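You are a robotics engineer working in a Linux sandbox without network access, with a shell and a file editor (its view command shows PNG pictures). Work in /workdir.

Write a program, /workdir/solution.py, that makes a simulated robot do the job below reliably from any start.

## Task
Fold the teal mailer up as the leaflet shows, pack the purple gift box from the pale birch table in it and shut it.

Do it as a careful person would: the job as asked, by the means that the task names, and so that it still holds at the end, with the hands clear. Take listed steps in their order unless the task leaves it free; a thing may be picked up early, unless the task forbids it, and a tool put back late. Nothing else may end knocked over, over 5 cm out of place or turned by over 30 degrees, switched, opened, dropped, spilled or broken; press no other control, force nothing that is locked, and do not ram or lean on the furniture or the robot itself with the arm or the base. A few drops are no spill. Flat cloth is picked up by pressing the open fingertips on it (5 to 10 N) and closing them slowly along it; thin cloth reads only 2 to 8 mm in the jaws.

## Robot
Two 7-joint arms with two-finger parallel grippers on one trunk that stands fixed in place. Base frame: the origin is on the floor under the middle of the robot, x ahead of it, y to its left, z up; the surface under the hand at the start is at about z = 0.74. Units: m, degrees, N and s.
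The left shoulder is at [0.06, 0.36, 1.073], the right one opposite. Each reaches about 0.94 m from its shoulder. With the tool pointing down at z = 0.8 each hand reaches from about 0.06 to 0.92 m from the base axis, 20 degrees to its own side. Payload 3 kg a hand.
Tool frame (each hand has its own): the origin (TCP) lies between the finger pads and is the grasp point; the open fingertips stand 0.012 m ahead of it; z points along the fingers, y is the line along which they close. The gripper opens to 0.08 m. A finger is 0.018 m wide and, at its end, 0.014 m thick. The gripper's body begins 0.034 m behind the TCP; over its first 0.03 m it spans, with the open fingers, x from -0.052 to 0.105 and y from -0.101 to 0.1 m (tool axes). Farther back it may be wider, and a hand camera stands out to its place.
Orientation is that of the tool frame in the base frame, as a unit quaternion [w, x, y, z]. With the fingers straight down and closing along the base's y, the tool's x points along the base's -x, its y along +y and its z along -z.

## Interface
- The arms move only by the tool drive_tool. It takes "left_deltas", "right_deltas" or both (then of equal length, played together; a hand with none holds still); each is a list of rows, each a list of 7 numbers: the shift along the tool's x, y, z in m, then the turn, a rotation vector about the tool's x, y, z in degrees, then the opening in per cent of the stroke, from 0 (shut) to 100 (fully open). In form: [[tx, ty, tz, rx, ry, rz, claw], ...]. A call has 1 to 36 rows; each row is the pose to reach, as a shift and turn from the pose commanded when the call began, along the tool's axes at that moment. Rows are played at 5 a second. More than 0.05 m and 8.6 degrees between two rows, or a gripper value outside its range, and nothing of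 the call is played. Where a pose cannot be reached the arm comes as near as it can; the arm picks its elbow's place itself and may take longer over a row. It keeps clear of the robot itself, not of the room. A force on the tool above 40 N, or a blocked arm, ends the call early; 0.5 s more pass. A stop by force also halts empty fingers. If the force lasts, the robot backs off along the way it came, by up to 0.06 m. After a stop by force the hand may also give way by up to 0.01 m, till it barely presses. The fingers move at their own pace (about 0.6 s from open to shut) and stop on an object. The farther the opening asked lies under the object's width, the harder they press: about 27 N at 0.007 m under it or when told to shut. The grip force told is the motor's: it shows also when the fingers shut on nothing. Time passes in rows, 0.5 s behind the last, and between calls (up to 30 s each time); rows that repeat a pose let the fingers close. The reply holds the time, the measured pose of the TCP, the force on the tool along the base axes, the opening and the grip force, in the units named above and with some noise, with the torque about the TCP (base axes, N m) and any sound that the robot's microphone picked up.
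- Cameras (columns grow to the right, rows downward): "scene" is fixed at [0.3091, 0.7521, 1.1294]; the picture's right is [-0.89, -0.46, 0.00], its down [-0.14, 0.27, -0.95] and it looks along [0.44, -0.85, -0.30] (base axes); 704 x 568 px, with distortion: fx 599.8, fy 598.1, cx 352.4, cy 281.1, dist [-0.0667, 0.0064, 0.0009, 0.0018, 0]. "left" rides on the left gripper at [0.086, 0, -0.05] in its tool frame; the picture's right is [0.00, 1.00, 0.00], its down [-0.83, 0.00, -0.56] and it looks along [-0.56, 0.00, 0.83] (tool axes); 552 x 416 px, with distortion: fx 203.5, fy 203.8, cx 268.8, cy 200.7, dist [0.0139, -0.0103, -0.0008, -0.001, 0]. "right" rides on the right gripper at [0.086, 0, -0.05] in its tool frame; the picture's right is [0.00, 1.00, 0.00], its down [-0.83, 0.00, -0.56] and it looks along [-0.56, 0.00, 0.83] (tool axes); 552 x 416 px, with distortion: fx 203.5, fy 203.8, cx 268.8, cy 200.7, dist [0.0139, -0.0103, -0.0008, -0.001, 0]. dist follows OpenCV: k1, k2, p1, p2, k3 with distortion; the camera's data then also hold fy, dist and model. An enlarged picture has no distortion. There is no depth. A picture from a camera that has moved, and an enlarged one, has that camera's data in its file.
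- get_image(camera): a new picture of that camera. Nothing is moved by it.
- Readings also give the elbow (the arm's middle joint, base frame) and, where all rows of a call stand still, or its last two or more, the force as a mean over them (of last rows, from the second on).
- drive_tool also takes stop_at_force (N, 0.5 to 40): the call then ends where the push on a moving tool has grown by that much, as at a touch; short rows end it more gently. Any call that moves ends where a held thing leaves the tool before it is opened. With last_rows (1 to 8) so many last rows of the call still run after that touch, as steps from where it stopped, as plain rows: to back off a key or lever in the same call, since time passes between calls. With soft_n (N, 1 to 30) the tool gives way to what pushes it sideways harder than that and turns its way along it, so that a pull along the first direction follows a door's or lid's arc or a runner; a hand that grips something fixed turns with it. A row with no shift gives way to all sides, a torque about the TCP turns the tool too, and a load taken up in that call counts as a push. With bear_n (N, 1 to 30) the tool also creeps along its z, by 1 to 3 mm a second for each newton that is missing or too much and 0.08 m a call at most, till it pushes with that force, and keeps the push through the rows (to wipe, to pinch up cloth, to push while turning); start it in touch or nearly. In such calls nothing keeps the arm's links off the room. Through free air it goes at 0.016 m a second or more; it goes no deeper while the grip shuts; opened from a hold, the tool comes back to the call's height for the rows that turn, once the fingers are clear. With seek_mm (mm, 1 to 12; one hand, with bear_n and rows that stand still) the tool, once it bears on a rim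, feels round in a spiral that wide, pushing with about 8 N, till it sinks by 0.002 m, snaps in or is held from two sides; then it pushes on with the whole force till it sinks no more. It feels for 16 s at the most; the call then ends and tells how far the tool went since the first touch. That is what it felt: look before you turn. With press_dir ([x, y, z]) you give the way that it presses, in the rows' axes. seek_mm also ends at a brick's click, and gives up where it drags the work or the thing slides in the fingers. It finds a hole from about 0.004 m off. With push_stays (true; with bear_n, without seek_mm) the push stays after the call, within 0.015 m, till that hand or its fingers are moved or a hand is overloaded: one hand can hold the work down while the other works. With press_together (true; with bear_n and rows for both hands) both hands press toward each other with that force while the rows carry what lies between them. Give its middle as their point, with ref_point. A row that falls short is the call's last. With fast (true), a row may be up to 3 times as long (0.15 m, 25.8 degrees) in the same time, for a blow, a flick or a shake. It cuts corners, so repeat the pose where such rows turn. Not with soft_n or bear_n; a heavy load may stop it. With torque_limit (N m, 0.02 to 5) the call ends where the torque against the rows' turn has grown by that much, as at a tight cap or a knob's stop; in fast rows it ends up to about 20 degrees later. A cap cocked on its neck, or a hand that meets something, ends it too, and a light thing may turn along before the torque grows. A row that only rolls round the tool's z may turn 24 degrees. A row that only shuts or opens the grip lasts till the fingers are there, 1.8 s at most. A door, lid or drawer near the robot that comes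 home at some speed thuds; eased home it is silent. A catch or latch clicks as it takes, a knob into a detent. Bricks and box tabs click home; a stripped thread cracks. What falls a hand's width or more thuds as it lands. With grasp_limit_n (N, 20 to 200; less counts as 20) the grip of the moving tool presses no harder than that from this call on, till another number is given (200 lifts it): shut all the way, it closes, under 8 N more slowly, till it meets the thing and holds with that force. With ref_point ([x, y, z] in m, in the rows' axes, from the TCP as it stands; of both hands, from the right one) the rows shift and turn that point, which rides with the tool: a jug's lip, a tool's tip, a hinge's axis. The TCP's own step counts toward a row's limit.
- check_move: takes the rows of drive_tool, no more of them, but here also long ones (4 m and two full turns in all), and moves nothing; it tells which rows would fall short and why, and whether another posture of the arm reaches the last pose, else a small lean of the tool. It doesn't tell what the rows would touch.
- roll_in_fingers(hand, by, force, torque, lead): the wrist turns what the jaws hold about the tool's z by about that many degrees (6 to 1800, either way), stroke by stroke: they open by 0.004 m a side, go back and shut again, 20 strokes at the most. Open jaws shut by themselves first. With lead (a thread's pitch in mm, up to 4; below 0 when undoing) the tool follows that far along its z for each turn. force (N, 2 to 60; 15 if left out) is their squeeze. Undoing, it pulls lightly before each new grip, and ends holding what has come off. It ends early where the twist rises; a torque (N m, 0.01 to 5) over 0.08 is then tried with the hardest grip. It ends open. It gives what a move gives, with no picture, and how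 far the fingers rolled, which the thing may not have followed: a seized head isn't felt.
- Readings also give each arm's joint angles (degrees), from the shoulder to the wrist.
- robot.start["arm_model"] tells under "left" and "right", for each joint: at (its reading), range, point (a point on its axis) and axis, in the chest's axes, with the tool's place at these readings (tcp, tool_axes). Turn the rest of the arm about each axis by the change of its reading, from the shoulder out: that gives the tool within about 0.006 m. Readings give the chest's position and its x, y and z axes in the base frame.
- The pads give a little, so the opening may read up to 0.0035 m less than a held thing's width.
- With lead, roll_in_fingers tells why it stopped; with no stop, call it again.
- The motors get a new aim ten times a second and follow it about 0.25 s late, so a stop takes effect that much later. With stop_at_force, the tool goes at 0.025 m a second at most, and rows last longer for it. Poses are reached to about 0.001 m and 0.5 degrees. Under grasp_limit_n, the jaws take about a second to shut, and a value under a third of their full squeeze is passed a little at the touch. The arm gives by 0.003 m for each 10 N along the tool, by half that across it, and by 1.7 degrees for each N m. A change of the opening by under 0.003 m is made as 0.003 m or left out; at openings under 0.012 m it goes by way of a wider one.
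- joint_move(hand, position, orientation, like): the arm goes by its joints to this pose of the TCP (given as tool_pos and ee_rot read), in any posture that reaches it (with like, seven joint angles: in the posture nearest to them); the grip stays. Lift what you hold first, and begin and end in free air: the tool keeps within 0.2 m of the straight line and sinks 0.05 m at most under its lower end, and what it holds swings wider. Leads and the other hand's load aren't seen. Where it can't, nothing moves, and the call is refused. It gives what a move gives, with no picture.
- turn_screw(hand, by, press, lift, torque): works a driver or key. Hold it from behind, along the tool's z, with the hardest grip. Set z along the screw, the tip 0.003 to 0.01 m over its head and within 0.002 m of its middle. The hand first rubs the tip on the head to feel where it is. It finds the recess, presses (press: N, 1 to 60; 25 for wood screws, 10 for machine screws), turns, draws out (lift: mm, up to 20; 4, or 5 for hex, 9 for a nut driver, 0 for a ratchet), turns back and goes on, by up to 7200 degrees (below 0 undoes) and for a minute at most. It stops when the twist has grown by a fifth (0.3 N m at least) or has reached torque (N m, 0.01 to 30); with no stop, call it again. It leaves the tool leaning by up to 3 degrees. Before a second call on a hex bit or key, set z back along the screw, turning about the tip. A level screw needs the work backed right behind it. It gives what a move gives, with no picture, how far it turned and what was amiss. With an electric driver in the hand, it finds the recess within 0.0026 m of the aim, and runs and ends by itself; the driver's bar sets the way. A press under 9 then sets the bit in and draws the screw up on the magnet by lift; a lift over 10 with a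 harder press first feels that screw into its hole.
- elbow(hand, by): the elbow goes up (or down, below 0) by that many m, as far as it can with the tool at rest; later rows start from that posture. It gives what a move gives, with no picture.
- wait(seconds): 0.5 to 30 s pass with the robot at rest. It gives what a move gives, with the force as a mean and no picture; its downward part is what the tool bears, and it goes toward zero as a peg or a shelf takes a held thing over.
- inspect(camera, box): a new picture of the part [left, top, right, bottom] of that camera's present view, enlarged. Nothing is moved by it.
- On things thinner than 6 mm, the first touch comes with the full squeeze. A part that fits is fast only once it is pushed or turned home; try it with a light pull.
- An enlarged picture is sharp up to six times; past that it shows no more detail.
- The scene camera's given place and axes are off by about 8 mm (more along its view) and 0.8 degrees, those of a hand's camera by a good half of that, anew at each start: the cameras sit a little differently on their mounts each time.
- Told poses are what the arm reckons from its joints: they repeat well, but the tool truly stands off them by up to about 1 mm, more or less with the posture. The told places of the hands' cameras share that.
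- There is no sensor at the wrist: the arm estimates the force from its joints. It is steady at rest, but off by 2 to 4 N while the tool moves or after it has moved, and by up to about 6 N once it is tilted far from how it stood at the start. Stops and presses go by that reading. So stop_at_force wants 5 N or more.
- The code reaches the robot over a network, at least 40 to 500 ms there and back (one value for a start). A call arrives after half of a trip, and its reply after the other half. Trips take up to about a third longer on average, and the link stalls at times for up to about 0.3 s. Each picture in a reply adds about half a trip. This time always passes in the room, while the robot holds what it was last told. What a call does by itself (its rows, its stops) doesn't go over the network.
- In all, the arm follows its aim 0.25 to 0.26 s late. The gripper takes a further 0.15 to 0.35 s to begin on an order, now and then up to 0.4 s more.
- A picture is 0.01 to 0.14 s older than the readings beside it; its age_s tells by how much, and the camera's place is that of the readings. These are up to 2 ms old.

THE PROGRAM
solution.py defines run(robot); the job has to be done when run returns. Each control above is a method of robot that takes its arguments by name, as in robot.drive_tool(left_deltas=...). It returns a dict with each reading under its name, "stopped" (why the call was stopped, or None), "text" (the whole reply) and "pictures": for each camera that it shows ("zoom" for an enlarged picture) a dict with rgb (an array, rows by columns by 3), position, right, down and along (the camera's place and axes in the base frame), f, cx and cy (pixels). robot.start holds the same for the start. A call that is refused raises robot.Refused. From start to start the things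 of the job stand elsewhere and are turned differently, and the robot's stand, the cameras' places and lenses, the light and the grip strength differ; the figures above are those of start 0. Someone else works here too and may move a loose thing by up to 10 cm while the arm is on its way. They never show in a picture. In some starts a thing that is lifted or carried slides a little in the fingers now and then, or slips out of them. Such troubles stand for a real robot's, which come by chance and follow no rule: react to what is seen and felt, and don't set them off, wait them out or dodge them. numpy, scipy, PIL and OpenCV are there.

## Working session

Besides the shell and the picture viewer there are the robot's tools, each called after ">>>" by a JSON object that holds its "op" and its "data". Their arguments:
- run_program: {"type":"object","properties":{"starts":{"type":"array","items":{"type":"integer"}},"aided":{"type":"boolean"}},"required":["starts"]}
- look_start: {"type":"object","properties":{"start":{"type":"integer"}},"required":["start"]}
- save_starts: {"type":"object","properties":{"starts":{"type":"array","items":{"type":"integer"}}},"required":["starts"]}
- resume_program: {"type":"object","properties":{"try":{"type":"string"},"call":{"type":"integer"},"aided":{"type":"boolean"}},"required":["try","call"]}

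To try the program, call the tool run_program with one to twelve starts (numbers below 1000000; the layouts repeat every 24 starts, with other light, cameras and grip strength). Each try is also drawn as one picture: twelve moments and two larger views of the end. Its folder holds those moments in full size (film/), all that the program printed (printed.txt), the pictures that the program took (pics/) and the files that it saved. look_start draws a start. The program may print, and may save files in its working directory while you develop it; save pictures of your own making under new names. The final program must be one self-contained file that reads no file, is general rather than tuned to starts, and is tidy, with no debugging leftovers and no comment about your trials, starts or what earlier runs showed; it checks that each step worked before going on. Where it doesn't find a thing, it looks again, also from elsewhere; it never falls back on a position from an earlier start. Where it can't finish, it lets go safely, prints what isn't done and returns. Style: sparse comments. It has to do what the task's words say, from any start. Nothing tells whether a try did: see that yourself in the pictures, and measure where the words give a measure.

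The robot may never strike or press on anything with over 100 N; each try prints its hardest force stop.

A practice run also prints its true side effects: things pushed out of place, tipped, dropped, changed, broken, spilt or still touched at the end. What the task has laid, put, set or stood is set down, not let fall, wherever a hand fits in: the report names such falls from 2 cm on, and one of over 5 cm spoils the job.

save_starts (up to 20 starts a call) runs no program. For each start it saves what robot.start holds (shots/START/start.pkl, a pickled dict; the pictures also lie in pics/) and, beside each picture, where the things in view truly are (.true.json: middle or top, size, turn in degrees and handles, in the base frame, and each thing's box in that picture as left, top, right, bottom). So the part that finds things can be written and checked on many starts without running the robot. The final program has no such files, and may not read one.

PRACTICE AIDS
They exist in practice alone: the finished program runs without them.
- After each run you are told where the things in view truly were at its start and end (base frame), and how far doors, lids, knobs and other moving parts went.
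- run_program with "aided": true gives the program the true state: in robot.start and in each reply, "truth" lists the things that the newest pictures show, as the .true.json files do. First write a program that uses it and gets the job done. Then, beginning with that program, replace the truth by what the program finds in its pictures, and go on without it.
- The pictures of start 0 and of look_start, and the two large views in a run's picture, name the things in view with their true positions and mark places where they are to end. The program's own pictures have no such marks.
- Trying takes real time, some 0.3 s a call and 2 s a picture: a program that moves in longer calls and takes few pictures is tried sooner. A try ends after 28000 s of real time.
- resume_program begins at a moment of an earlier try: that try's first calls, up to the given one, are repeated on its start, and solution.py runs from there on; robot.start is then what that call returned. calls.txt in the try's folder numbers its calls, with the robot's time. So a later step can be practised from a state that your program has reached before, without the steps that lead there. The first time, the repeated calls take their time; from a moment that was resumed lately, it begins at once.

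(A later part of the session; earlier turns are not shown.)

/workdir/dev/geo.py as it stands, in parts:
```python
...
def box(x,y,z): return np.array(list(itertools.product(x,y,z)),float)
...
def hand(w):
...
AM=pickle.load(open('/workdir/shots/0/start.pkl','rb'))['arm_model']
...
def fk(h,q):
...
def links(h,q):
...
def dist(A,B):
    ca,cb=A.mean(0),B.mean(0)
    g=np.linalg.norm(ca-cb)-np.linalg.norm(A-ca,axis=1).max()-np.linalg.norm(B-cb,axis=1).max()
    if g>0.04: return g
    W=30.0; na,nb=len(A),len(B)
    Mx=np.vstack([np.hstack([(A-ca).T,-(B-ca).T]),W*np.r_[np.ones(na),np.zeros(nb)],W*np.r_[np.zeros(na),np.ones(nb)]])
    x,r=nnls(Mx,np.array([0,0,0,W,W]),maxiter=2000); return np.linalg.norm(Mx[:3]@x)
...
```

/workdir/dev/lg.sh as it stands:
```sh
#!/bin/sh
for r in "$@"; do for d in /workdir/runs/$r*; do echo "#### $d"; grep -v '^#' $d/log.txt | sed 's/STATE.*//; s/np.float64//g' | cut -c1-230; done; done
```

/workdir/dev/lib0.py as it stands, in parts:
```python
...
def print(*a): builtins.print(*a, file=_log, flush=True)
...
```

>>> {"op": "run_program", "data": {"starts": [1,8,10,11], "aided": true}}

```text
start 1: the program ran to its end; ended at 191 s after 91 calls; force stops 1, the hardest at 40 N; side effects: none; picture: runs/058_start1/film.png
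truly, at the start (base frame, m): teal mailer middle [0.751, 0.249, 0.741], turned 45.0 degrees; gift box middle [0.746, -0.054, 0.75], turned -58.0 degrees; teal mailer inside top [0.748, 0.252, 0.742], turned 45.0 degrees; gift box middle [0.79, -0.18, 0.75], turned 3.0 degrees; teal mailer tuck flap middle [0.601, 0.402, 0.741], turned to -0.0 degrees (shut 90.0, open 0.0); teal mailer left lid wing middle [0.581, 0.289, 0.741], turned to 0.0 degrees (shut 90.0, open 0.0); teal mailer lid middle [0.65, 0.352, 0.741], turned to -0.0 degrees (shut 90.0, open 0.0); teal mailer left back ear middle [0.626, 0.226, 0.741], turned to 0.0 degrees (shut 90.0, open 0.0); teal mailer right lid wing middle [0.714, 0.42, 0.741], turned to 0.0 degrees (shut 90.0, open 0.0); teal mailer back wall middle [0.7, 0.301, 0.741], turned to -0.0 degrees (shut 90.0, open 0.0); teal mailer left front ear middle [0.726, 0.125, 0.741], turned to -0.0 degrees (shut 90.0, open 0.0); teal mailer left inner wall middle [0.64, 0.14, 0.741], turned to 0.0 degrees (shut 90.0, open 0.0); teal mailer left outer wall middle [0.674, 0.173, 0.741], turned to -0.0 degrees (shut 90.0, open 0.0); teal mailer right back ear middle [0.776, 0.374, 0.741], turned to 0.0 degrees (shut 90.0, open 0.0); teal mailer left wall top middle [0.657, 0.156, 0.741], turned to 0.0 degrees (shut 90.0, open 0.0); gift box middle [0.79, 0.5, 0.75], turned 5.0 degrees
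truly, at the end (base frame, m): teal mailer middle [0.603, 0.0, 0.741], turned 0.0 degrees; gift box middle [0.654, -0.373, 0.75], turned -90.0 degrees; teal mailer inside top [0.603, 0.004, 0.742], turned 0.0 degrees; teal mailer tuck flap middle [0.605, 0.184, 0.834], turned to 1.4 degrees (shut 90.0, open 0.0); teal mailer lid middle [0.604, 0.128, 0.794], turned to 0.6 degrees (shut 90.0, open 0.0); teal mailer right lid wing middle [0.698, 0.13, 0.796], turned to 0.0 degrees (shut 90.0, open 0.0); teal mailer left lid wing middle [0.511, 0.131, 0.796], turned to 0.0 degrees (shut 90.0, open 0.0); teal mailer back wall middle [0.604, 0.069, 0.753], turned to 34.2 degrees (shut 90.0, open 0.0); teal mailer front wall middle [0.603, -0.054, 0.763], turned to 83.3 degrees (shut 90.0, open 0.0); gift box middle [0.79, -0.18, 0.75], turned 3.0 degrees; teal mailer right front ear middle [0.708, -0.055, 0.761], turned to -0.5 degrees (shut 90.0, open 0.0); teal mailer right back ear middle [0.709, 0.067, 0.752], turned to 0.0 degrees (shut 90.0, open 0.0); teal mailer left back ear middle [0.499, 0.069, 0.752], turned to 0.0 degrees (shut 90.0, open 0.0); teal mailer left front ear middle [0.498, -0.053, 0.761], turned to -0.5 degrees (shut 90.0, open 0.0); teal mailer right outer wall middle [0.711, -0.001, 0.741], turned to 0.1 degrees (shut 90.0, open 0.0); teal mailer right wall top middle [0.736, -0.001, 0.741], turned to 0.0 degrees (shut 90.0, open 0.0)
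truly, parts that move: teal mailer tuck flap turns from 90 (shut) to 0 (open) degrees: -0 at the start, -0 to 1.4 on the way, 1.4 at the end; teal mailer left lid wing turns from 90 (shut) to 0 (open) degrees: 0 at the start, 0 to 0 on the way, 0 at the end; teal mailer lid turns from 90 (shut) to 0 (open) degrees: -0 at the start, -0 to 0.8 on the way, 0.6 at the end; teal mailer left back ear turns from 90 (shut) to 0 (open) degrees: 0 at the start, 0 to 0 on the way, 0 at the end; teal mailer right lid wing turns from 90 (shut) to 0 (open) degrees: 0 at the start, 0 to 0 on the way, 0 at the end; teal mailer back wall turns from 90 (shut) to 0 (open) degrees: -0 at the start, -0 to 34.8 on the way, 34.2 at the end; teal mailer left front ear turns from 90 (shut) to 0 (open) degrees: -0 at the start, -8.1 to -0 on the way, -0.5 at the end; teal mailer left inner wall turns from 90 (shut) to 0 (open) degrees: 0 at the start, 0 to 0 on the way, 0 at the end
Setback while trying to raise the back wall: stopped in row 7 (left hand): the force on the tool passed its limit at 40 N (the readings are from after the stop); the commanded pose is now the measured one
_mailer(self.views(corners_of([face for guess in guesses for face in mailer_faces(guess)])), guesses, expected)
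                   ~~~~~~~~~~^^^^^^^^^^^^^^^^^^^^^^^^^^^^^^^^^^^^^^^^^^^^^^^^^^^^^^^^^^^^^^^^^^^^^^^^^^^^^^^^^^^^^^^^^^^^^^^^^^^^^^^^
  File "solution.py", line 1184, in fit_mailer
    r = _fit(*a); COVERS.append(r[1]); return r
  File "solution.py", line 469, in fit_mailer
    found = [tracker.search(guess, {"x": 0.006, "y": 0.006, "yaw": 3, **dict.fromkeys(loose_creases(guess, changed), 8)}) for guess in guesses]
                                                                                      ~~~~~~~~~~~~~^^^^^^^^^^^^^^^^
  File "solution.py", line 462, in loose_creases
    springy = ["front"] * (state["front"] > 20) + ["back", "lid"] * (state["back"] > 20)
              ~~~~~~~~~~^~~~~~~~~~~~~~~~~~~~~~~
TypeError: can't multiply sequence by non-int of type 'numpy.bool'

start 8: the program ran to its end; ended at 214 s after 99 calls; force stops 1, the hardest at 40 N; side effects: none; picture: runs/058_start8/film.png
truly, at the start (base frame, m): teal mailer middle [0.774, 0.164, 0.741], turned 63.0 degrees; gift box middle [0.809, -0.132, 0.75], turned -174.0 degrees; teal mailer inside top [0.77, 0.166, 0.742], turned 63.0 degrees; teal mailer tuck flap middle [0.583, 0.261, 0.741], turned to -0.0 degrees (shut 90.0, open 0.0); teal mailer lid middle [0.645, 0.229, 0.741], turned to -0.0 degrees (shut 90.0, open 0.0); teal mailer right lid wing middle [0.685, 0.314, 0.741], turned to 0.0 degrees (shut 90.0, open 0.0); gift box middle [0.84, -0.23, 0.75], turned 3.0 degrees; teal mailer left lid wing middle [0.6, 0.147, 0.741], turned to 0.0 degrees (shut 90.0, open 0.0); teal mailer back wall middle [0.709, 0.197, 0.741], turned to -0.0 degrees (shut 90.0, open 0.0); teal mailer right back ear middle [0.758, 0.29, 0.741], turned to 0.0 degrees (shut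 90.0, open 0.0); teal mailer left back ear middle [0.662, 0.102, 0.741], turned to 0.0 degrees (shut 90.0, open 0.0); teal mailer left inner wall middle [0.703, 0.025, 0.741], turned to 0.0 degrees (shut 90.0, open 0.0); teal mailer left wall top middle [0.714, 0.046, 0.741], turned to 0.0 degrees (shut 90.0, open 0.0)
truly, at the end (base frame, m): teal mailer middle [0.655, -0.002, 0.741], turned -1.0 degrees; gift box middle [0.702, -0.384, 0.75], turned -90.0 degrees; teal mailer inside top [0.655, 0.002, 0.742], turned -1.0 degrees; teal mailer tuck flap middle [0.657, 0.183, 0.833], turned to 1.4 degrees (shut 90.0, open 0.0); teal mailer lid middle [0.657, 0.127, 0.794], turned to 0.6 degrees (shut 90.0, open 0.0); teal mailer right lid wing middle [0.75, 0.128, 0.795], turned to 0.0 degrees (shut 90.0, open 0.0); teal mailer left lid wing middle [0.563, 0.13, 0.795], turned to 0.0 degrees (shut 90.0, open 0.0); gift box middle [0.84, -0.23, 0.75], turned 3.0 degrees; teal mailer front wall middle [0.655, -0.055, 0.763], turned to 83.5 degrees (shut 90.0, open 0.0); teal mailer back wall middle [0.656, 0.068, 0.753], turned to 33.8 degrees (shut 90.0, open 0.0); teal mailer right front ear middle [0.76, -0.056, 0.761], turned to -0.8 degrees (shut 90.0, open 0.0); teal mailer right back ear middle [0.761, 0.065, 0.752], turned to 0.0 degrees (shut 90.0, open 0.0); teal mailer left back ear middle [0.551, 0.067, 0.752], turned to 0.0 degrees (shut 90.0, open 0.0); teal mailer left front ear middle [0.55, -0.054, 0.761], turned to -0.8 degrees (shut 90.0, open 0.0); gift box middle [0.84, 0.45, 0.75], turned 5.0 degrees; teal mailer right outer wall middle [0.763, -0.003, 0.741], turned to 0.0 degrees (shut 90.0, open 0.0)
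truly, parts that move: teal mailer tuck flap turns from 90 (shut) to 0 (open) degrees: -0 at the start, -0 to 1.4 on the way, 1.4 at the end; teal mailer lid turns from 90 (shut) to 0 (open) degrees: -0 at the start, -0 to 0.8 on the way, 0.6 at the end; teal mailer right lid wing turns from 90 (shut) to 0 (open) degrees: 0 at the start, 0 to 0 on the way, 0 at the end; teal mailer left lid wing turns from 90 (shut) to 0 (open) degrees: 0 at the start, 0 to 0 on the way, 0 at the end; teal mailer back wall turns from 90 (shut) to 0 (open) degrees: -0 at the start, -0 to 34.3 on the way, 33.8 at the end; teal mailer right back ear turns from 90 (shut) to 0 (open) degrees: 0 at the start, 0 to 0 on the way, 0 at the end; teal mailer left back ear turns from 90 (shut) to 0 (open) degrees: 0 at the start, 0 to 0 on the way, 0 at the end; teal mailer left inner wall turns from 90 (shut) to 0 (open) degrees: 0 at the start, 0 to 0.1 on the way, 0.1 at the end
Setback while trying to raise the back wall: stopped in row 7 (left hand): the force on the tool passed its limit at 40 N (the readings are from after the stop); the commanded pose is now the measured one
_mailer(self.views(corners_of([face for guess in guesses for face in mailer_faces(guess)])), guesses, expected)
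                   ~~~~~~~~~~^^^^^^^^^^^^^^^^^^^^^^^^^^^^^^^^^^^^^^^^^^^^^^^^^^^^^^^^^^^^^^^^^^^^^^^^^^^^^^^^^^^^^^^^^^^^^^^^^^^^^^^^
  File "solution.py", line 1184, in fit_mailer
    r = _fit(*a); COVERS.append(r[1]); return r
  File "solution.py", line 469, in fit_mailer
    found = [tracker.search(guess, {"x": 0.006, "y": 0.006, "yaw": 3, **dict.fromkeys(loose_creases(guess, changed), 8)}) for guess in guesses]
                                                                                      ~~~~~~~~~~~~~^^^^^^^^^^^^^^^^
  File "solution.py", line 462, in loose_creases
    springy = ["front"] * (state["front"] > 20) + ["back", "lid"] * (state["back"] > 20)
              ~~~~~~~~~~^~~~~~~~~~~~~~~~~~~~~~~
TypeError: can't multiply sequence by non-int of type 'numpy.bool'

start 10: the program ran to its end; ended at 187 s after 92 calls; force stops 1, the hardest at 40 N; side effects: none; picture: runs/058_start10/film.png
truly, at the start (base frame, m): teal mailer middle [0.663, 0.238, 0.741], turned -52.0 degrees; gift box middle [0.815, -0.001, 0.75], turned -89.0 degrees; teal mailer inside top [0.666, 0.24, 0.742], turned -52.0 degrees; gift box middle [0.74, -0.18, 0.75], turned 3.0 degrees; teal mailer left front ear middle [0.542, 0.278, 0.741], turned to -0.0 degrees (shut 90.0, open 0.0); teal mailer left inner wall middle [0.568, 0.362, 0.741], turned to 0.0 degrees (shut 90.0, open 0.0); teal mailer left wall top middle [0.582, 0.343, 0.741], turned to 0.0 degrees (shut 90.0, open 0.0); teal mailer left outer wall middle [0.597, 0.324, 0.741], turned to -0.0 degrees (shut 90.0, open 0.0); teal mailer left back ear middle [0.655, 0.365, 0.741], turned to 0.0 degrees (shut 90.0, open 0.0); teal mailer front wall middle [0.605, 0.194, 0.741], turned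 to 0.0 degrees (shut 90.0, open 0.0); teal mailer right front ear middle [0.67, 0.111, 0.741], turned to -0.0 degrees (shut 90.0, open 0.0); teal mailer right inner wall middle [0.758, 0.114, 0.741], turned to 0.0 degrees (shut 90.0, open 0.0); teal mailer right wall top middle [0.743, 0.133, 0.741], turned to 0.0 degrees (shut 90.0, open 0.0); teal mailer left lid wing middle [0.723, 0.402, 0.741], turned to 0.0 degrees (shut 90.0, open 0.0); teal mailer back wall middle [0.721, 0.283, 0.741], turned to -0.0 degrees (shut 90.0, open 0.0); teal mailer right outer wall middle [0.729, 0.153, 0.741], turned to -0.0 degrees (shut 90.0, open 0.0)
truly, at the end (base frame, m): teal mailer middle [0.555, 0.005, 0.741], turned -1.0 degrees; gift box middle [0.608, -0.373, 0.75], turned -90.0 degrees; teal mailer inside top [0.555, 0.009, 0.742], turned -1.0 degrees; teal mailer tuck flap middle [0.56, 0.19, 0.834], turned to 1.4 degrees (shut 90.0, open 0.0); teal mailer lid middle [0.558, 0.134, 0.794], turned to 0.7 degrees (shut 90.0, open 0.0); teal mailer right lid wing middle [0.651, 0.133, 0.796], turned to 0.0 degrees (shut 90.0, open 0.0); teal mailer left lid wing middle [0.465, 0.138, 0.796], turned to 0.0 degrees (shut 90.0, open 0.0); teal mailer back wall middle [0.556, 0.075, 0.753], turned to 34.2 degrees (shut 90.0, open 0.0); gift box middle [0.74, -0.18, 0.75], turned 3.0 degrees; teal mailer front wall middle [0.553, -0.048, 0.762], turned to 83.0 degrees (shut 90.0, open 0.0); teal mailer right back ear middle [0.661, 0.07, 0.752], turned to 0.0 degrees (shut 90.0, open 0.0); teal mailer right front ear middle [0.658, -0.051, 0.761], turned to -0.8 degrees (shut 90.0, open 0.0); teal mailer left back ear middle [0.451, 0.076, 0.752], turned to 0.0 degrees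 (shut 90.0, open 0.0); teal mailer left front ear middle [0.448, -0.046, 0.761], turned to -0.8 degrees (shut 90.0, open 0.0); teal mailer right outer wall middle [0.663, 0.003, 0.741], turned to 0.0 degrees (shut 90.0, open 0.0); teal mailer left outer wall middle [0.447, 0.008, 0.741], turned to -0.0 degrees (shut 90.0, open 0.0)
truly, parts that move: teal mailer left front ear turns from 90 (shut) to 0 (open) degrees: -0 at the start, -7.6 to -0 on the way, -0.8 at the end; teal mailer left inner wall turns from 90 (shut) to 0 (open) degrees: 0 at the start, 0 to 0 on the way, -0 at the end; teal mailer left wall top turns from 90 (shut) to 0 (open) degrees: 0 at the start, 0 to 0 on the way, -0 at the end; teal mailer left outer wall turns from 90 (shut) to 0 (open) degrees: -0 at the start, -0 to -0 on the way, -0 at the end; teal mailer left back ear turns from 90 (shut) to 0 (open) degrees: 0 at the start, 0 to 0 on the way, 0 at the end; teal mailer front wall turns from 90 (shut) to 0 (open) degrees: 0 at the start, 0 to 141.1 on the way, 83 at the end; teal mailer right front ear turns from 90 (shut) to 0 (open) degrees: -0 at the start, -7.6 to -0 on the way, -0.8 at the end; teal mailer right inner wall turns from 90 (shut) to 0 (open) degrees: 0 at the start, 0 to 0 on the way, -0 at the end
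Setback while trying to raise the back wall: stopped in row 7 (left hand): the force on the tool passed its limit at 40 N (the readings are from after the stop); the commanded pose is now the measured one
_mailer(self.views(corners_of([face for guess in guesses for face in mailer_faces(guess)])), guesses, expected)
                   ~~~~~~~~~~^^^^^^^^^^^^^^^^^^^^^^^^^^^^^^^^^^^^^^^^^^^^^^^^^^^^^^^^^^^^^^^^^^^^^^^^^^^^^^^^^^^^^^^^^^^^^^^^^^^^^^^^
  File "solution.py", line 1184, in fit_mailer
    r = _fit(*a); COVERS.append(r[1]); return r
  File "solution.py", line 469, in fit_mailer
    found = [tracker.search(guess, {"x": 0.006, "y": 0.006, "yaw": 3, **dict.fromkeys(loose_creases(guess, changed), 8)}) for guess in guesses]
                                                                                      ~~~~~~~~~~~~~^^^^^^^^^^^^^^^^
  File "solution.py", line 462, in loose_creases
    springy = ["front"] * (state["front"] > 20) + ["back", "lid"] * (state["back"] > 20)
              ~~~~~~~~~~^~~~~~~~~~~~~~~~~~~~~~~
TypeError: can't multiply sequence by non-int of type 'numpy.bool'

start 11: the program ran to its end; ended at 105 s after 66 calls; force stops 0; side effects: none; picture: runs/058_start11/film.png
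truly, at the start (base frame, m): teal mailer middle [0.676, -0.016, 0.741], turned 173.0 degrees; gift box middle [0.64, -0.297, 0.75], turned 82.0 degrees; teal mailer inside top [0.675, -0.02, 0.742], turned 173.0 degrees; teal mailer right lid wing middle [0.564, -0.15, 0.741], turned to 0.0 degrees (shut 90.0, open 0.0); teal mailer tuck flap middle [0.648, -0.228, 0.741], turned to -0.0 degrees (shut 90.0, open 0.0); teal mailer right back ear middle [0.562, -0.073, 0.741], turned to 0.0 degrees (shut 90.0, open 0.0); teal mailer lid middle [0.657, -0.16, 0.741], turned to -0.0 degrees (shut 90.0, open 0.0); teal mailer right front ear middle [0.581, 0.068, 0.741], turned to -0.0 degrees (shut 90.0, open 0.0); gift box middle [0.74, -0.33, 0.75], turned 3.0 degrees; teal mailer back wall middle [0.666, -0.088, 0.741], turned to -0.0 degrees (shut 90.0, open 0.0); teal mailer right inner wall middle [0.521, 0.004, 0.741], turned to -0.0 degrees (shut 90.0, open 0.0); teal mailer front wall middle [0.685, 0.056, 0.741], turned to 0.0 degrees (shut 90.0, open 0.0); teal mailer right wall top middle [0.545, 0.001, 0.741], turned to -0.0 degrees (shut 90.0, open 0.0); teal mailer right outer wall middle [0.569, -0.002, 0.741], turned to -0.0 degrees (shut 90.0, open 0.0); gift box middle [0.74, 0.35, 0.75], turned 5.0 degrees; teal mailer left lid wing middle [0.749, -0.174, 0.741], turned to 0.0 degrees (shut 90.0, open 0.0)
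truly, at the end (base frame, m): teal mailer middle [0.676, -0.016, 0.741], turned 173.0 degrees; gift box middle [0.64, -0.297, 0.75], turned 82.0 degrees; teal mailer inside top [0.675, -0.02, 0.742], turned 173.0 degrees; teal mailer tuck flap middle [0.648, -0.228, 0.741], turned to -0.0 degrees (shut 90.0, open 0.0); teal mailer right lid wing middle [0.564, -0.15, 0.741], turned to 0.0 degrees (shut 90.0, open 0.0); teal mailer lid middle [0.657, -0.16, 0.741], turned to -0.0 degrees (shut 90.0, open 0.0); gift box middle [0.74, -0.33, 0.75], turned 3.0 degrees; teal mailer right back ear middle [0.562, -0.073, 0.741], turned to 0.0 degrees (shut 90.0, open 0.0); gift box middle [0.74, 0.35, 0.75], turned 5.0 degrees; teal mailer right front ear middle [0.581, 0.068, 0.741], turned to -0.0 degrees (shut 90.0, open 0.0); teal mailer back wall middle [0.666, -0.088, 0.741], turned to -0.0 degrees (shut 90.0, open 0.0); teal mailer left lid wing middle [0.749, -0.174, 0.741], turned to 0.0 degrees (shut 90.0, open 0.0); teal mailer front wall middle [0.685, 0.056, 0.741], turned to 0.0 degrees (shut 90.0, open 0.0); teal mailer right outer wall middle [0.569, -0.002, 0.741], turned to -0.0 degrees (shut 90.0, open 0.0); teal mailer right wall top middle [0.545, 0.001, 0.741], turned to -0.0 degrees (shut 90.0, open 0.0); teal mailer right inner wall middle [0.521, 0.004, 0.741], turned to -0.0 degrees (shut 90.0, open 0.0)
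truly, parts that move: teal mailer right lid wing turns from 90 (shut) to 0 (open) degrees: 0 at the start, 0 to 0 on the way, 0 at the end; teal mailer tuck flap turns from 90 (shut) to 0 (open) degrees: -0 at the start, -0 to -0 on the way, -0 at the end; teal mailer right back ear turns from 90 (shut) to 0 (open) degrees: 0 at the start, 0 to 0 on the way, 0 at the end; teal mailer lid turns from 90 (shut) to 0 (open) degrees: -0 at the start, -0 to -0 on the way, -0 at the end; teal mailer right front ear turns from 90 (shut) to 0 (open) degrees: -0 at the start, -0 to -0 on the way, -0 at the end; teal mailer back wall turns from 90 (shut) to 0 (open) degrees: -0 at the start, -0 to -0 on the way, -0 at the end; teal mailer right inner wall turns from 90 (shut) to 0 (open) degrees: -0 at the start, -0 to -0 on the way, -0 at the end; teal mailer front wall turns from 90 (shut) to 0 (open) degrees: 0 at the start, 0 to 0 on the way, 0 at the end
Setback while trying to put the gift box aside: stopped in row 6 (right hand): the force on the tool changed by as much as was asked; the commanded pose now lies on the row's line, as far along as the tool got
Setback while trying to put the gift box aside: stopped in row 5 (right hand): the force on the tool changed by as much as was asked; the commanded pose now lies on the row's line, as far along as the tool got
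Setback while trying to put the gift box aside: stopped in row 5 (right hand): the force on the tool changed by as much as was asked; the commanded pose now lies on the row's line, as far along as the tool got
Setback while trying to put the gift box aside: stopped in row 6 (right hand): the force on the tool changed by as much as was asked; the commanded pose now lies on the row's line, as far along as the tool got
Not finished: could not put the gift box aside. 66
```

```bash
cd /workdir; dev/lg.sh 058_start1 058_start8 | cut -c1-200 | grep -v "^   gift"; for s in 1 8 10; do echo "--- $s"; grep '^#' runs/058_start$s/log.txt | grep -B2 -A2 "passed its limit" | cut -c1-220; done; echo; sed -n 1,16p runs/058_start11/log.txt | cut -c1-260
```

```text
#### /workdir/runs/058_start1
   survey obs01  true=(0.751,0.249,45.0) err=(-5.0,-2.5,0.7)
   station [0.5772 0.     0.74  ] 0.2864765102770668 true edge 0.5800000000000001 parking [ 0.654  -0.3696  0.74  ] gift {'x': (0.7451748942848233), 'y': (-0.05222940587991276), 'yaw': (306.8399122664
== put the gift box aside (call 5, t=9.8) 
   look obs04 0.92 true=(0.751,0.249,45.0) err=(0.2,-4.0,0.1)
== bring the blank to the table's edge (call 19, t=38.8) 
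   look obs05 0.93 true=(0.733,0.155,44.0) err=(0.9,-2.7,0.7)
   look obs06 0.94 true=(0.716,0.062,43.0) err=(0.6,-1.5,1.2)
   look obs07 0.94 true=(0.668,-0.002,7.0) err=(2.3,-2.1,0.7)
   look obs08 0.93 true=(0.593,0.002,-1.0) err=(3.1,3.9,0.1)
   calibrate obs09 0.93 true=(0.593,0.002,-1.0) err=(0.2,0.1,0.0)
   station [ 0.58 -0.    0.74] -7.951386703658792e-15 mount [ 0.0014 -0.006  -0.0078 -0.0509 -0.2027 -0.2037  0.002   0.0028  0.0003 -0.2489 -0.2695  0.3663]
== bring the blank to the table's edge (call 61, t=115.8) 
   look obs10 0.96 true=(0.606,0.0,0.0) err=(-0.6,-0.0,-0.1)
== raise the front wall (call 67, t=127.4) 
   look obs11 0.95 true=(0.606,0.0,0.0) err=(-0.4,0.1,-0.3) fr=83/84
== raise the back wall (call 77, t=158.6) 
#### /workdir/runs/058_start10
   survey obs01  true=(0.663,0.238,-52.0) err=(3.4,4.9,-0.2)
   station [0.5322 0.     0.74  ] -7.951386703658792e-15 true edge 0.53 parking [ 0.6072 -0.37    0.74  ] gift {'x': (0.8216521374950898), 'y': (0.013942399123161557), 'yaw': (133.1964551559382)} {'x'
== put the gift box aside (call 5, t=9.7) 
   look obs05 0.95 true=(0.663,0.238,-52.0) err=(-4.8,8.1,0.1)
== bring the blank to the table's edge (call 25, t=50.3) 
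   look obs06 0.93 true=(0.635,0.146,-52.0) err=(-4.1,6.0,0.2)
   look obs07 0.93 true=(0.606,0.055,-52.0) err=(-3.7,4.5,0.2)
   look obs08 0.94 true=(0.615,-0.001,-16.0) err=(1.7,-0.7,-0.2)
   look obs09 0.94 true=(0.556,0.005,-1.0) err=(1.5,-1.6,-0.1)
   calibrate obs10 0.94 true=(0.556,0.005,-1.0) err=(0.5,0.9,0.1)
   station [0.5308 0.     0.74  ] -7.951386703658792e-15 mount [ 0.0054 -0.0002 -0.0015 -0.121  -0.3259  0.3411 -0.0006 -0.0007 -0.0009  0.277   0.3023  0.6196]
== raise the front wall (call 68, t=125.3) 
   look obs11 0.95 true=(0.556,0.006,-1.0) err=(0.8,0.3,-0.3) fr=83/85
== raise the back wall (call 78, t=156.4) 
#### /workdir/runs/058_start11
   survey obs01  true=(0.676,-0.016,173.0) err=(-1.3,-4.6,-0.1)
   station [0.5301 0.     0.74  ] -0.5729386976834944 true edge 0.53 parking [ 0.6013 -0.3807  0.74  ] gift {'x': (0.6361433802266704), 'y': (-0.30225211803311136), 'yaw': (75.82478271928235)} {'x': 0
== put the gift box aside (call 5, t=9.7) 
   look obs04 0.96 true=(0.676,-0.016,173.0) err=(3.9,-6.5,-0.7)
   look obs08 0.96 true=(0.676,-0.016,173.0) err=(3.6,-6.4,-0.6)
   look obs12 0.96 true=(0.676,-0.016,173.0) err=(4.0,-6.7,-0.7)
   look obs15 0.96 true=(0.676,-0.016,173.0) err=(3.7,-6.4,-0.6)
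#### /workdir/runs/058_start8
   survey obs01  true=(0.774,0.164,63.0) err=(-0.1,5.4,1.2)
   station [0.6271 0.     0.74  ] -7.951386703658792e-15 true edge 0.63 parking [ 0.7021 -0.38    0.74  ] gift {'x': (0.8157532534313648), 'y': (-0.13673557948811801), 'yaw': (185.35416773149575)} {'x
== put the gift box aside (call 5, t=9.7) 
   look obs06 0.97 true=(0.774,0.164,63.0) err=(3.4,6.0,0.7)
== bring the blank to the table's edge (call 27, t=53.1) 
   look obs07 0.97 true=(0.768,0.068,63.0) err=(3.5,4.9,-0.0)
   look obs08 0.95 true=(0.732,-0.001,24.0) err=(0.4,7.9,-0.2)
   look obs09 0.96 true=(0.707,-0.004,4.0) err=(3.3,8.1,0.2)
   look obs10 0.95 true=(0.642,-0.009,-1.0) err=(3.2,8.1,0.8)
   calibrate obs11 0.95 true=(0.642,-0.009,-1.0) err=(-1.1,1.4,0.5)
   station [ 0.6291 -0.      0.74  ] -7.951386703658792e-15 mount [-0.0004 -0.0028  0.003   0.4274 -0.537   0.1087 -0.0021  0.0033 -0.0043  0.0135  0.6556 -0.0559]
== bring the blank to the table's edge (call 69, t=134.6) 
   look obs12 0.96 true=(0.656,-0.001,0.0) err=(-0.6,0.9,0.1)
== raise the front wall (call 75, t=146.6) 
   look obs13 0.96 true=(0.657,-0.001,0.0) err=(-1.2,1.8,-0.3) fr=84/85
== raise the back wall (call 85, t=179.1) 
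--- 1
#81 t=171.1 drive n=6 l p=[0.557  0.2445 0.7374] F=[0.6, 0.9, 0.5] w=0.0 g=17.5 q=[-69  83  64 126 -81  45 -45] 
#82 t=177.6 drive n=29 l p=[0.5562 0.2182 0.8317] F=[0.2, 0.0, 0.0] w=0.0 g=17.1 q=[-71  78  75 131 -74  50 -41] 
#83 t=179.6 drive n=7 l p=[0.5561 0.2248 0.7339] F=[0.8, 1.0, -0.3] w=0.0 g=0.7 q=[-70  86  59 126 -59  31 -67] stopped in row 7 (left hand): the force on the tool passed its limit at 40 N (the readings are from after th
#84 t=181.5 drive n=6 r p=[ 0.6368 -0.0162  0.7564] F=[0.9, -0.2, 14.0] w=0.0621 g=0.0 q=[-27  78  62  98 -70  43 -31] 
#85 t=183.2 drive n=5 r p=[ 0.6347 -0.0328  0.7965] F=[1.1, 0.6, 1.7] w=0.0621 g=0.0 q=[-31  74  65 102 -67  45 -31] 
--- 8
#89 t=192.4 drive n=6 l p=[0.6075 0.2447 0.7376] F=[0.3, 0.4, -0.4] w=0.0 g=27.6 q=[-63  83  64 116 -74  46 -50] 
#90 t=199.0 drive n=29 l p=[0.6065 0.2188 0.8314] F=[-0.1, 0.7, -1.8] w=0.0 g=27.6 q=[-65  78  74 121 -68  51 -46] 
#91 t=201.2 drive n=7 l p=[0.6032 0.2285 0.7339] F=[-18.7, 4.8, 4.1] w=0.0077 g=0.1 q=[-66  88  61 117 -54  34 -69] stopped in row 7 (left hand): the force on the tool passed its limit at 40 N (the readings are from afte
#92 t=203.2 drive n=6 r p=[ 0.6866 -0.0148  0.7562] F=[0.0, 1.4, 9.2] w=0.0619 g=0.1 q=[-23  83  64  86 -67  48 -38] 
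#93 t=205.0 drive n=5 r p=[ 0.6851 -0.032   0.7972] F=[0.1, -0.9, -1.3] w=0.062 g=0.0 q=[-27  78  66  91 -64  50 -38] 
--- 10
#82 t=168.0 drive n=6 l p=[0.5128 0.2506 0.7378] F=[0.5, -0.4, -0.5] w=0.0 g=20.8 q=[-75  83  63 133 -86  45 -43] 
#83 t=174.4 drive n=29 l p=[0.5119 0.2248 0.8319] F=[0.5, -0.7, -0.7] w=0.0 g=21.3 q=[-77  78  75 138 -77  50 -39] 
#84 t=176.2 drive n=7 l p=[0.512  0.2409 0.7381] F=[-1.4, -2.0, 0.8] w=0.0 g=20.5 q=[-78  86  58 133 -66  33 -64] stopped in row 7 (left hand): the force on the tool passed its limit at 40 N (the readings are from after 
#85 t=178.0 drive n=6 r p=[ 0.588  -0.0108  0.7562] F=[2.0, -1.9, 13.5] w=0.0611 g=0.0 q=[-33  83  67 106 -82  47 -21] 
#86 t=179.6 drive n=5 r p=[ 0.5851 -0.0274  0.7968] F=[-0.1, 0.4, -1.0] w=0.0617 g=0.1 q=[-37  80  71 111 -80  50 -21] 

#1 t=2.0 drive n=5 l p=[0.5196 0.2998 1.0303] F=[-0.3, -1.3, -0.6] w=0.0 g=24.6 q=[  7 -12   0 138   0  53   7] r p=[ 0.5203 -0.2201  1.0301] F=[-0.3, -1.2, -0.8] w=0.0 g=26.3 q=[  8  -9   9 135   2  54  16] 
#2 t=6.0 joint n=0 l p=[0.5199 0.3006 1.0301] F=[-0.3, 0.4, 0.5] w=0.0 g=24.5 q=[-90  50 107 134 -50  74  45] 
#3 t=9.7 joint n=0 r p=[ 0.5202 -0.2209  1.0301] F=[-1.5, 0.0, -1.3] w=0.0 g=26.6 q=[-78  47 105 131 -48  72  52] 
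   survey obs01  true=(0.676,-0.016,173.0) err=(-1.3,-4.6,-0.1)
   station [0.5301 0.     0.74  ] -0.5729386976834944 true edge 0.53 parking [ 0.6013 -0.3807  0.74  ] gift {'x': np.float64(0.6361433802266704), 'y': np.float64(-0.30225211803311136), 'yaw': np.float64(75.82478271928235)} {'x': 0.64, 'y': -0.297, 'yaw': 82.0,
== put the gift box aside (call 5, t=9.7) STATE {'x': 0.67469, 'y': -0.0206, 'yaw': 172.88203} STATION [0.53015, 0.0, -0.57294, 0.60134, -0.38073, -90.57294]
#6 t=16.7 drive n=18 r p=[ 0.6364 -0.3025  0.8051] F=[-0.7, -0.4, -1.1] w=0.0785 g=0.1 q=[-60  72  72 114 -79  67 -27] 
   gift obs02 [  0.6429  -0.2958 262.6114] true {'x': 0.64, 'y': -0.297, 'yaw': 82.0, 'lift': -0.0004999999999999449}
#8 t=18.4 drive n=2 r p=[ 0.6426 -0.2959  0.8052] F=[-0.1, 0.1, 0.3] w=0.0785 g=0.1 q=[-58  72  72 112 -79  67 -33] 
   gift obs03 [  0.6428  -0.2959 261.8759] true {'x': 0.64, 'y': -0.297, 'yaw': 82.0, 'lift': -0.0004999999999999449}
#10 t=21.6 drive n=6 r p=[ 0.6432 -0.2961  0.773 ] F=[-0.5, -1.4, -0.6] w=0.0785 g=0.0 q=[-57  74  69 112 -82  65 -32] stopped in row 6 (right hand): the force on the tool changed by as much as was asked; the commanded pose now lies on the row's line, as far a
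#11 t=23.5 drive n=6 l p=[0.52   0.2999 1.0299] F=[-2.6, -0.3, -0.5] w=0.0 g=24.5 q=[-89  50 107 134 -50  74  45] r p=[ 0.6426 -0.2955  0.7731] F=[0.1, -1.0, -0.4] w=0.0785 g=0.9 q=[-57  74  69 111 -82  65 -32] 
#12 t=25.3 drive n=5 r p=[ 0.6428 -0.2958  0.8218] F=[0.2, -0.4, -3.0] w=0.0785 g=0.0 q=[-59  71  74 113 -78  68 -33] 
#13 t=28.0 drive n=10 l p=[0.5724 0.2496 1.0401] F=[1.1, -0.1, -1.8] w=0.0799 g=0.1 q=[-81  69 102 131 -62  65 -10] r p=[ 0.5692 -0.2509  1.0403] F=[-0.1, -1.5, -0.6] w=0.0785 g=0.0 q=[-82  67 102 132 -61  64  -9] 
#14 t=29.1 joint n=0 l p=[0.5726 0.2495 1.0401] F=[-1.1, -0.1, 0.0] w=0.0799 g=0.1 q=[-79  75 104 130 -67  71  -8] 
#15 t=30.3 joint n=0 r p=[ 0.5678 -0.2503  1.0405] F=[0.3, -1.1, -0.7] w=0.0785 g=0.1 q=[-80  74 104 132 -67  70  -7] 
```

```bash
cd /workdir; for r in 056_start0 057_start1; do awk '/raise the back/{f=1} f&&/^#/{print; n++} n>9{exit}' runs/$r/log.txt | cut -c1-150; done; python3 - <<'E'
import sys; sys.path.insert(0,'dev')
from geo import *
print(AM['left']['range'])
for q,xe in (([-70,86,59,126,-59,31,-67],.58),([-66,88,61,117,-54,34,-69],.63),([-78,86,58,133,-66,33,-64],.53)):
    p,R,pts,axs=fk('left',q); W={k:v@R.T+p for k,v in hand(0).items()}; W.update(links('left',q))
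    T=box((xe,1.3),(-0.6,0.9),(0.71,0.74)); print(p,R[:,2],sorted((round(1000*dist(v,T),1),k) for k,v in W.items())[:5],pts[3],pts[5])
E
```

```text
#91 t=170.3 drive n=17 r p=[ 0.5366 -0.0156  0.7619] F=[0.1, -0.1, 1.6] w=0.05 g=0.0 q=[-37  81  67 116 -86  45 -16] 
#92 t=172.1 drive n=6 r p=[ 0.537  -0.0155  0.7564] F=[-2.3, -2.9, 15.2] w=0.05 g=0.0 q=[-36  81  66 116 -86  45 -16] 
#93 t=176.3 drive n=18 l p=[0.4561 0.2611 0.7368] F=[0.3, 0.9, -0.1] w=0.0 g=20.9 q=[-83  82  60 142 -92  45 -39] 
#94 t=178.1 drive n=6 l p=[0.4563 0.2438 0.7371] F=[0.2, 0.2, -0.7] w=0.0 g=21.0 q=[-81  82  60 142 -93  44 -36] 
#95 t=184.5 drive n=29 l p=[0.4564 0.2179 0.831 ] F=[0.3, 0.6, 1.1] w=0.0 g=21.5 q=[-83  78  75 148 -83  50 -33] 
#96 t=186.5 drive n=7 l p=[0.4558 0.1746 0.7332] F=[0.3, 2.0, -0.9] w=0.0 g=21.0 q=[-71  83  52 139 -80  21 -47] 
#97 t=193.2 drive n=31 l p=[0.4571 0.0383 0.7708] F=[0.7, 11.0, 11.1] w=0.0 g=21.1 q=[-49  82  57 131 -94  16 -17] 
#98 t=200.8 wait n=0 l p=[0.4569 0.0372 0.7706] F=[1.4, 8.4, 10.4] w=0.0 g=21.0 q=[-49  82  57 131 -94  16 -17] r p=[ 0.5381 -0.0158  0.7562] F=[-0.7,
#99 t=205.6 drive n=17 l p=[0.4571 0.2797 0.8982] F=[-0.8, -0.3, -0.3] w=0.0 g=21.0 q=[-101   78   79  152  -54   45  -62] 
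#100 t=207.3 drive n=6 r p=[ 0.5371 -0.1154  0.9067] F=[-0.3, 1.7, -0.8] w=0.05 g=0.0 q=[-59  72  84 130 -70  56 -26] 
#86 t=171.1 drive n=16 r p=[0.6325 0.1427 0.7615] F=[1.2, 1.3, 2.0] w=0.0501 g=0.2 q=[ -4  86  65  75 -69  49 -27] 
#87 t=173.0 drive n=6 r p=[0.6337 0.1428 0.7562] F=[0.4, 0.0, 12.5] w=0.0498 g=0.0 q=[ -3  86  64  74 -69  48 -27] 
#88 t=177.2 drive n=14 l p=[0.5548 0.4201 0.738 ] F=[-0.2, 0.5, 0.2] w=0.0 g=17.3 q=[-88  82  66 124 -72  53 -67] 
#89 t=179.1 drive n=6 l p=[0.5546 0.4031 0.7373] F=[-0.1, 2.5, 0.8] w=0.0 g=17.0 q=[-86  82  65 124 -73  52 -65] 
#90 t=185.6 drive n=29 l p=[0.5541 0.3764 0.8317] F=[0.5, 0.4, 0.9] w=0.0 g=17.4 q=[-89  78  76 130 -66  57 -61] 
#91 t=187.8 drive n=7 l p=[0.5543 0.333  0.7337] F=[0.1, 0.5, -0.1] w=0.0 g=17.5 q=[-81  83  60 125 -50  40 -81] 
#92 t=194.7 drive n=31 l p=[0.5539 0.1974 0.7707] F=[-4.1, 9.9, 11.4] w=0.0 g=17.2 q=[-67  80  61 129 -54  27 -64] 
#93 t=202.3 wait n=0 l p=[0.5543 0.1968 0.7706] F=[-2.4, 7.9, 10.5] w=0.0 g=17.3 q=[-67  80  61 129 -54  27 -64] r p=[0.6349 0.1413 0.7559] F=[1.7, -3
#94 t=206.6 drive n=17 l p=[0.5546 0.439  0.8986] F=[-0.4, 0.9, -0.2] w=0.0 g=17.5 q=[-98  75  80 126 -36  61 -84] 
#95 t=208.6 drive n=6 r p=[0.6322 0.0429 0.9063] F=[2.0, 2.4, 1.5] w=0.0501 g=0.1 q=[-25  70  75  97 -62  55 -27] 
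[[-164.0, 164.0], [-99.0, 99.0], [-164.0, 164.0], [6.0, 174.0], [-164.0, 164.0], [-33.0, 179.0], [-209.0, 119.0]]
[0.5529 0.2196 0.7364] [-0.0102 -0.7104 -0.7037] [(np.float64(4.8), 'f+'), (np.float64(9.2), 'body'), (np.float64(11.7), 'cam'), (np.float64(13.3), 'f+tip'), (np.float64(18.7), 'stalk')] [0.2353 0.6348 1.0528] [0.4748 0.3926 0.8571]
[0.6045 0.2319 0.7323] [ 0.0082 -0.7098 -0.7043] [(np.float64(1.0), 'f+'), (np.float64(3.8), 'body'), (np.float64(11.7), 'f+tip'), (np.float64(15.3), 'cam'), (np.float64(21.9), 'stalk')] [0.2549 0.6204 1.0442] [0.5199 0.3991 0.8567]
[0.5099 0.2389 0.7378] [-0.017  -0.6974 -0.7164] [(np.float64(1.0), 'f+'), (np.float64(4.5), 'cam'), (np.float64(6.3), 'f+tip'), (np.float64(11.0), 'body'), (np.float64(11.6), 'stalk')] [0.1946 0.6568 1.0515] [0.4351 0.4128 0.8592]
```

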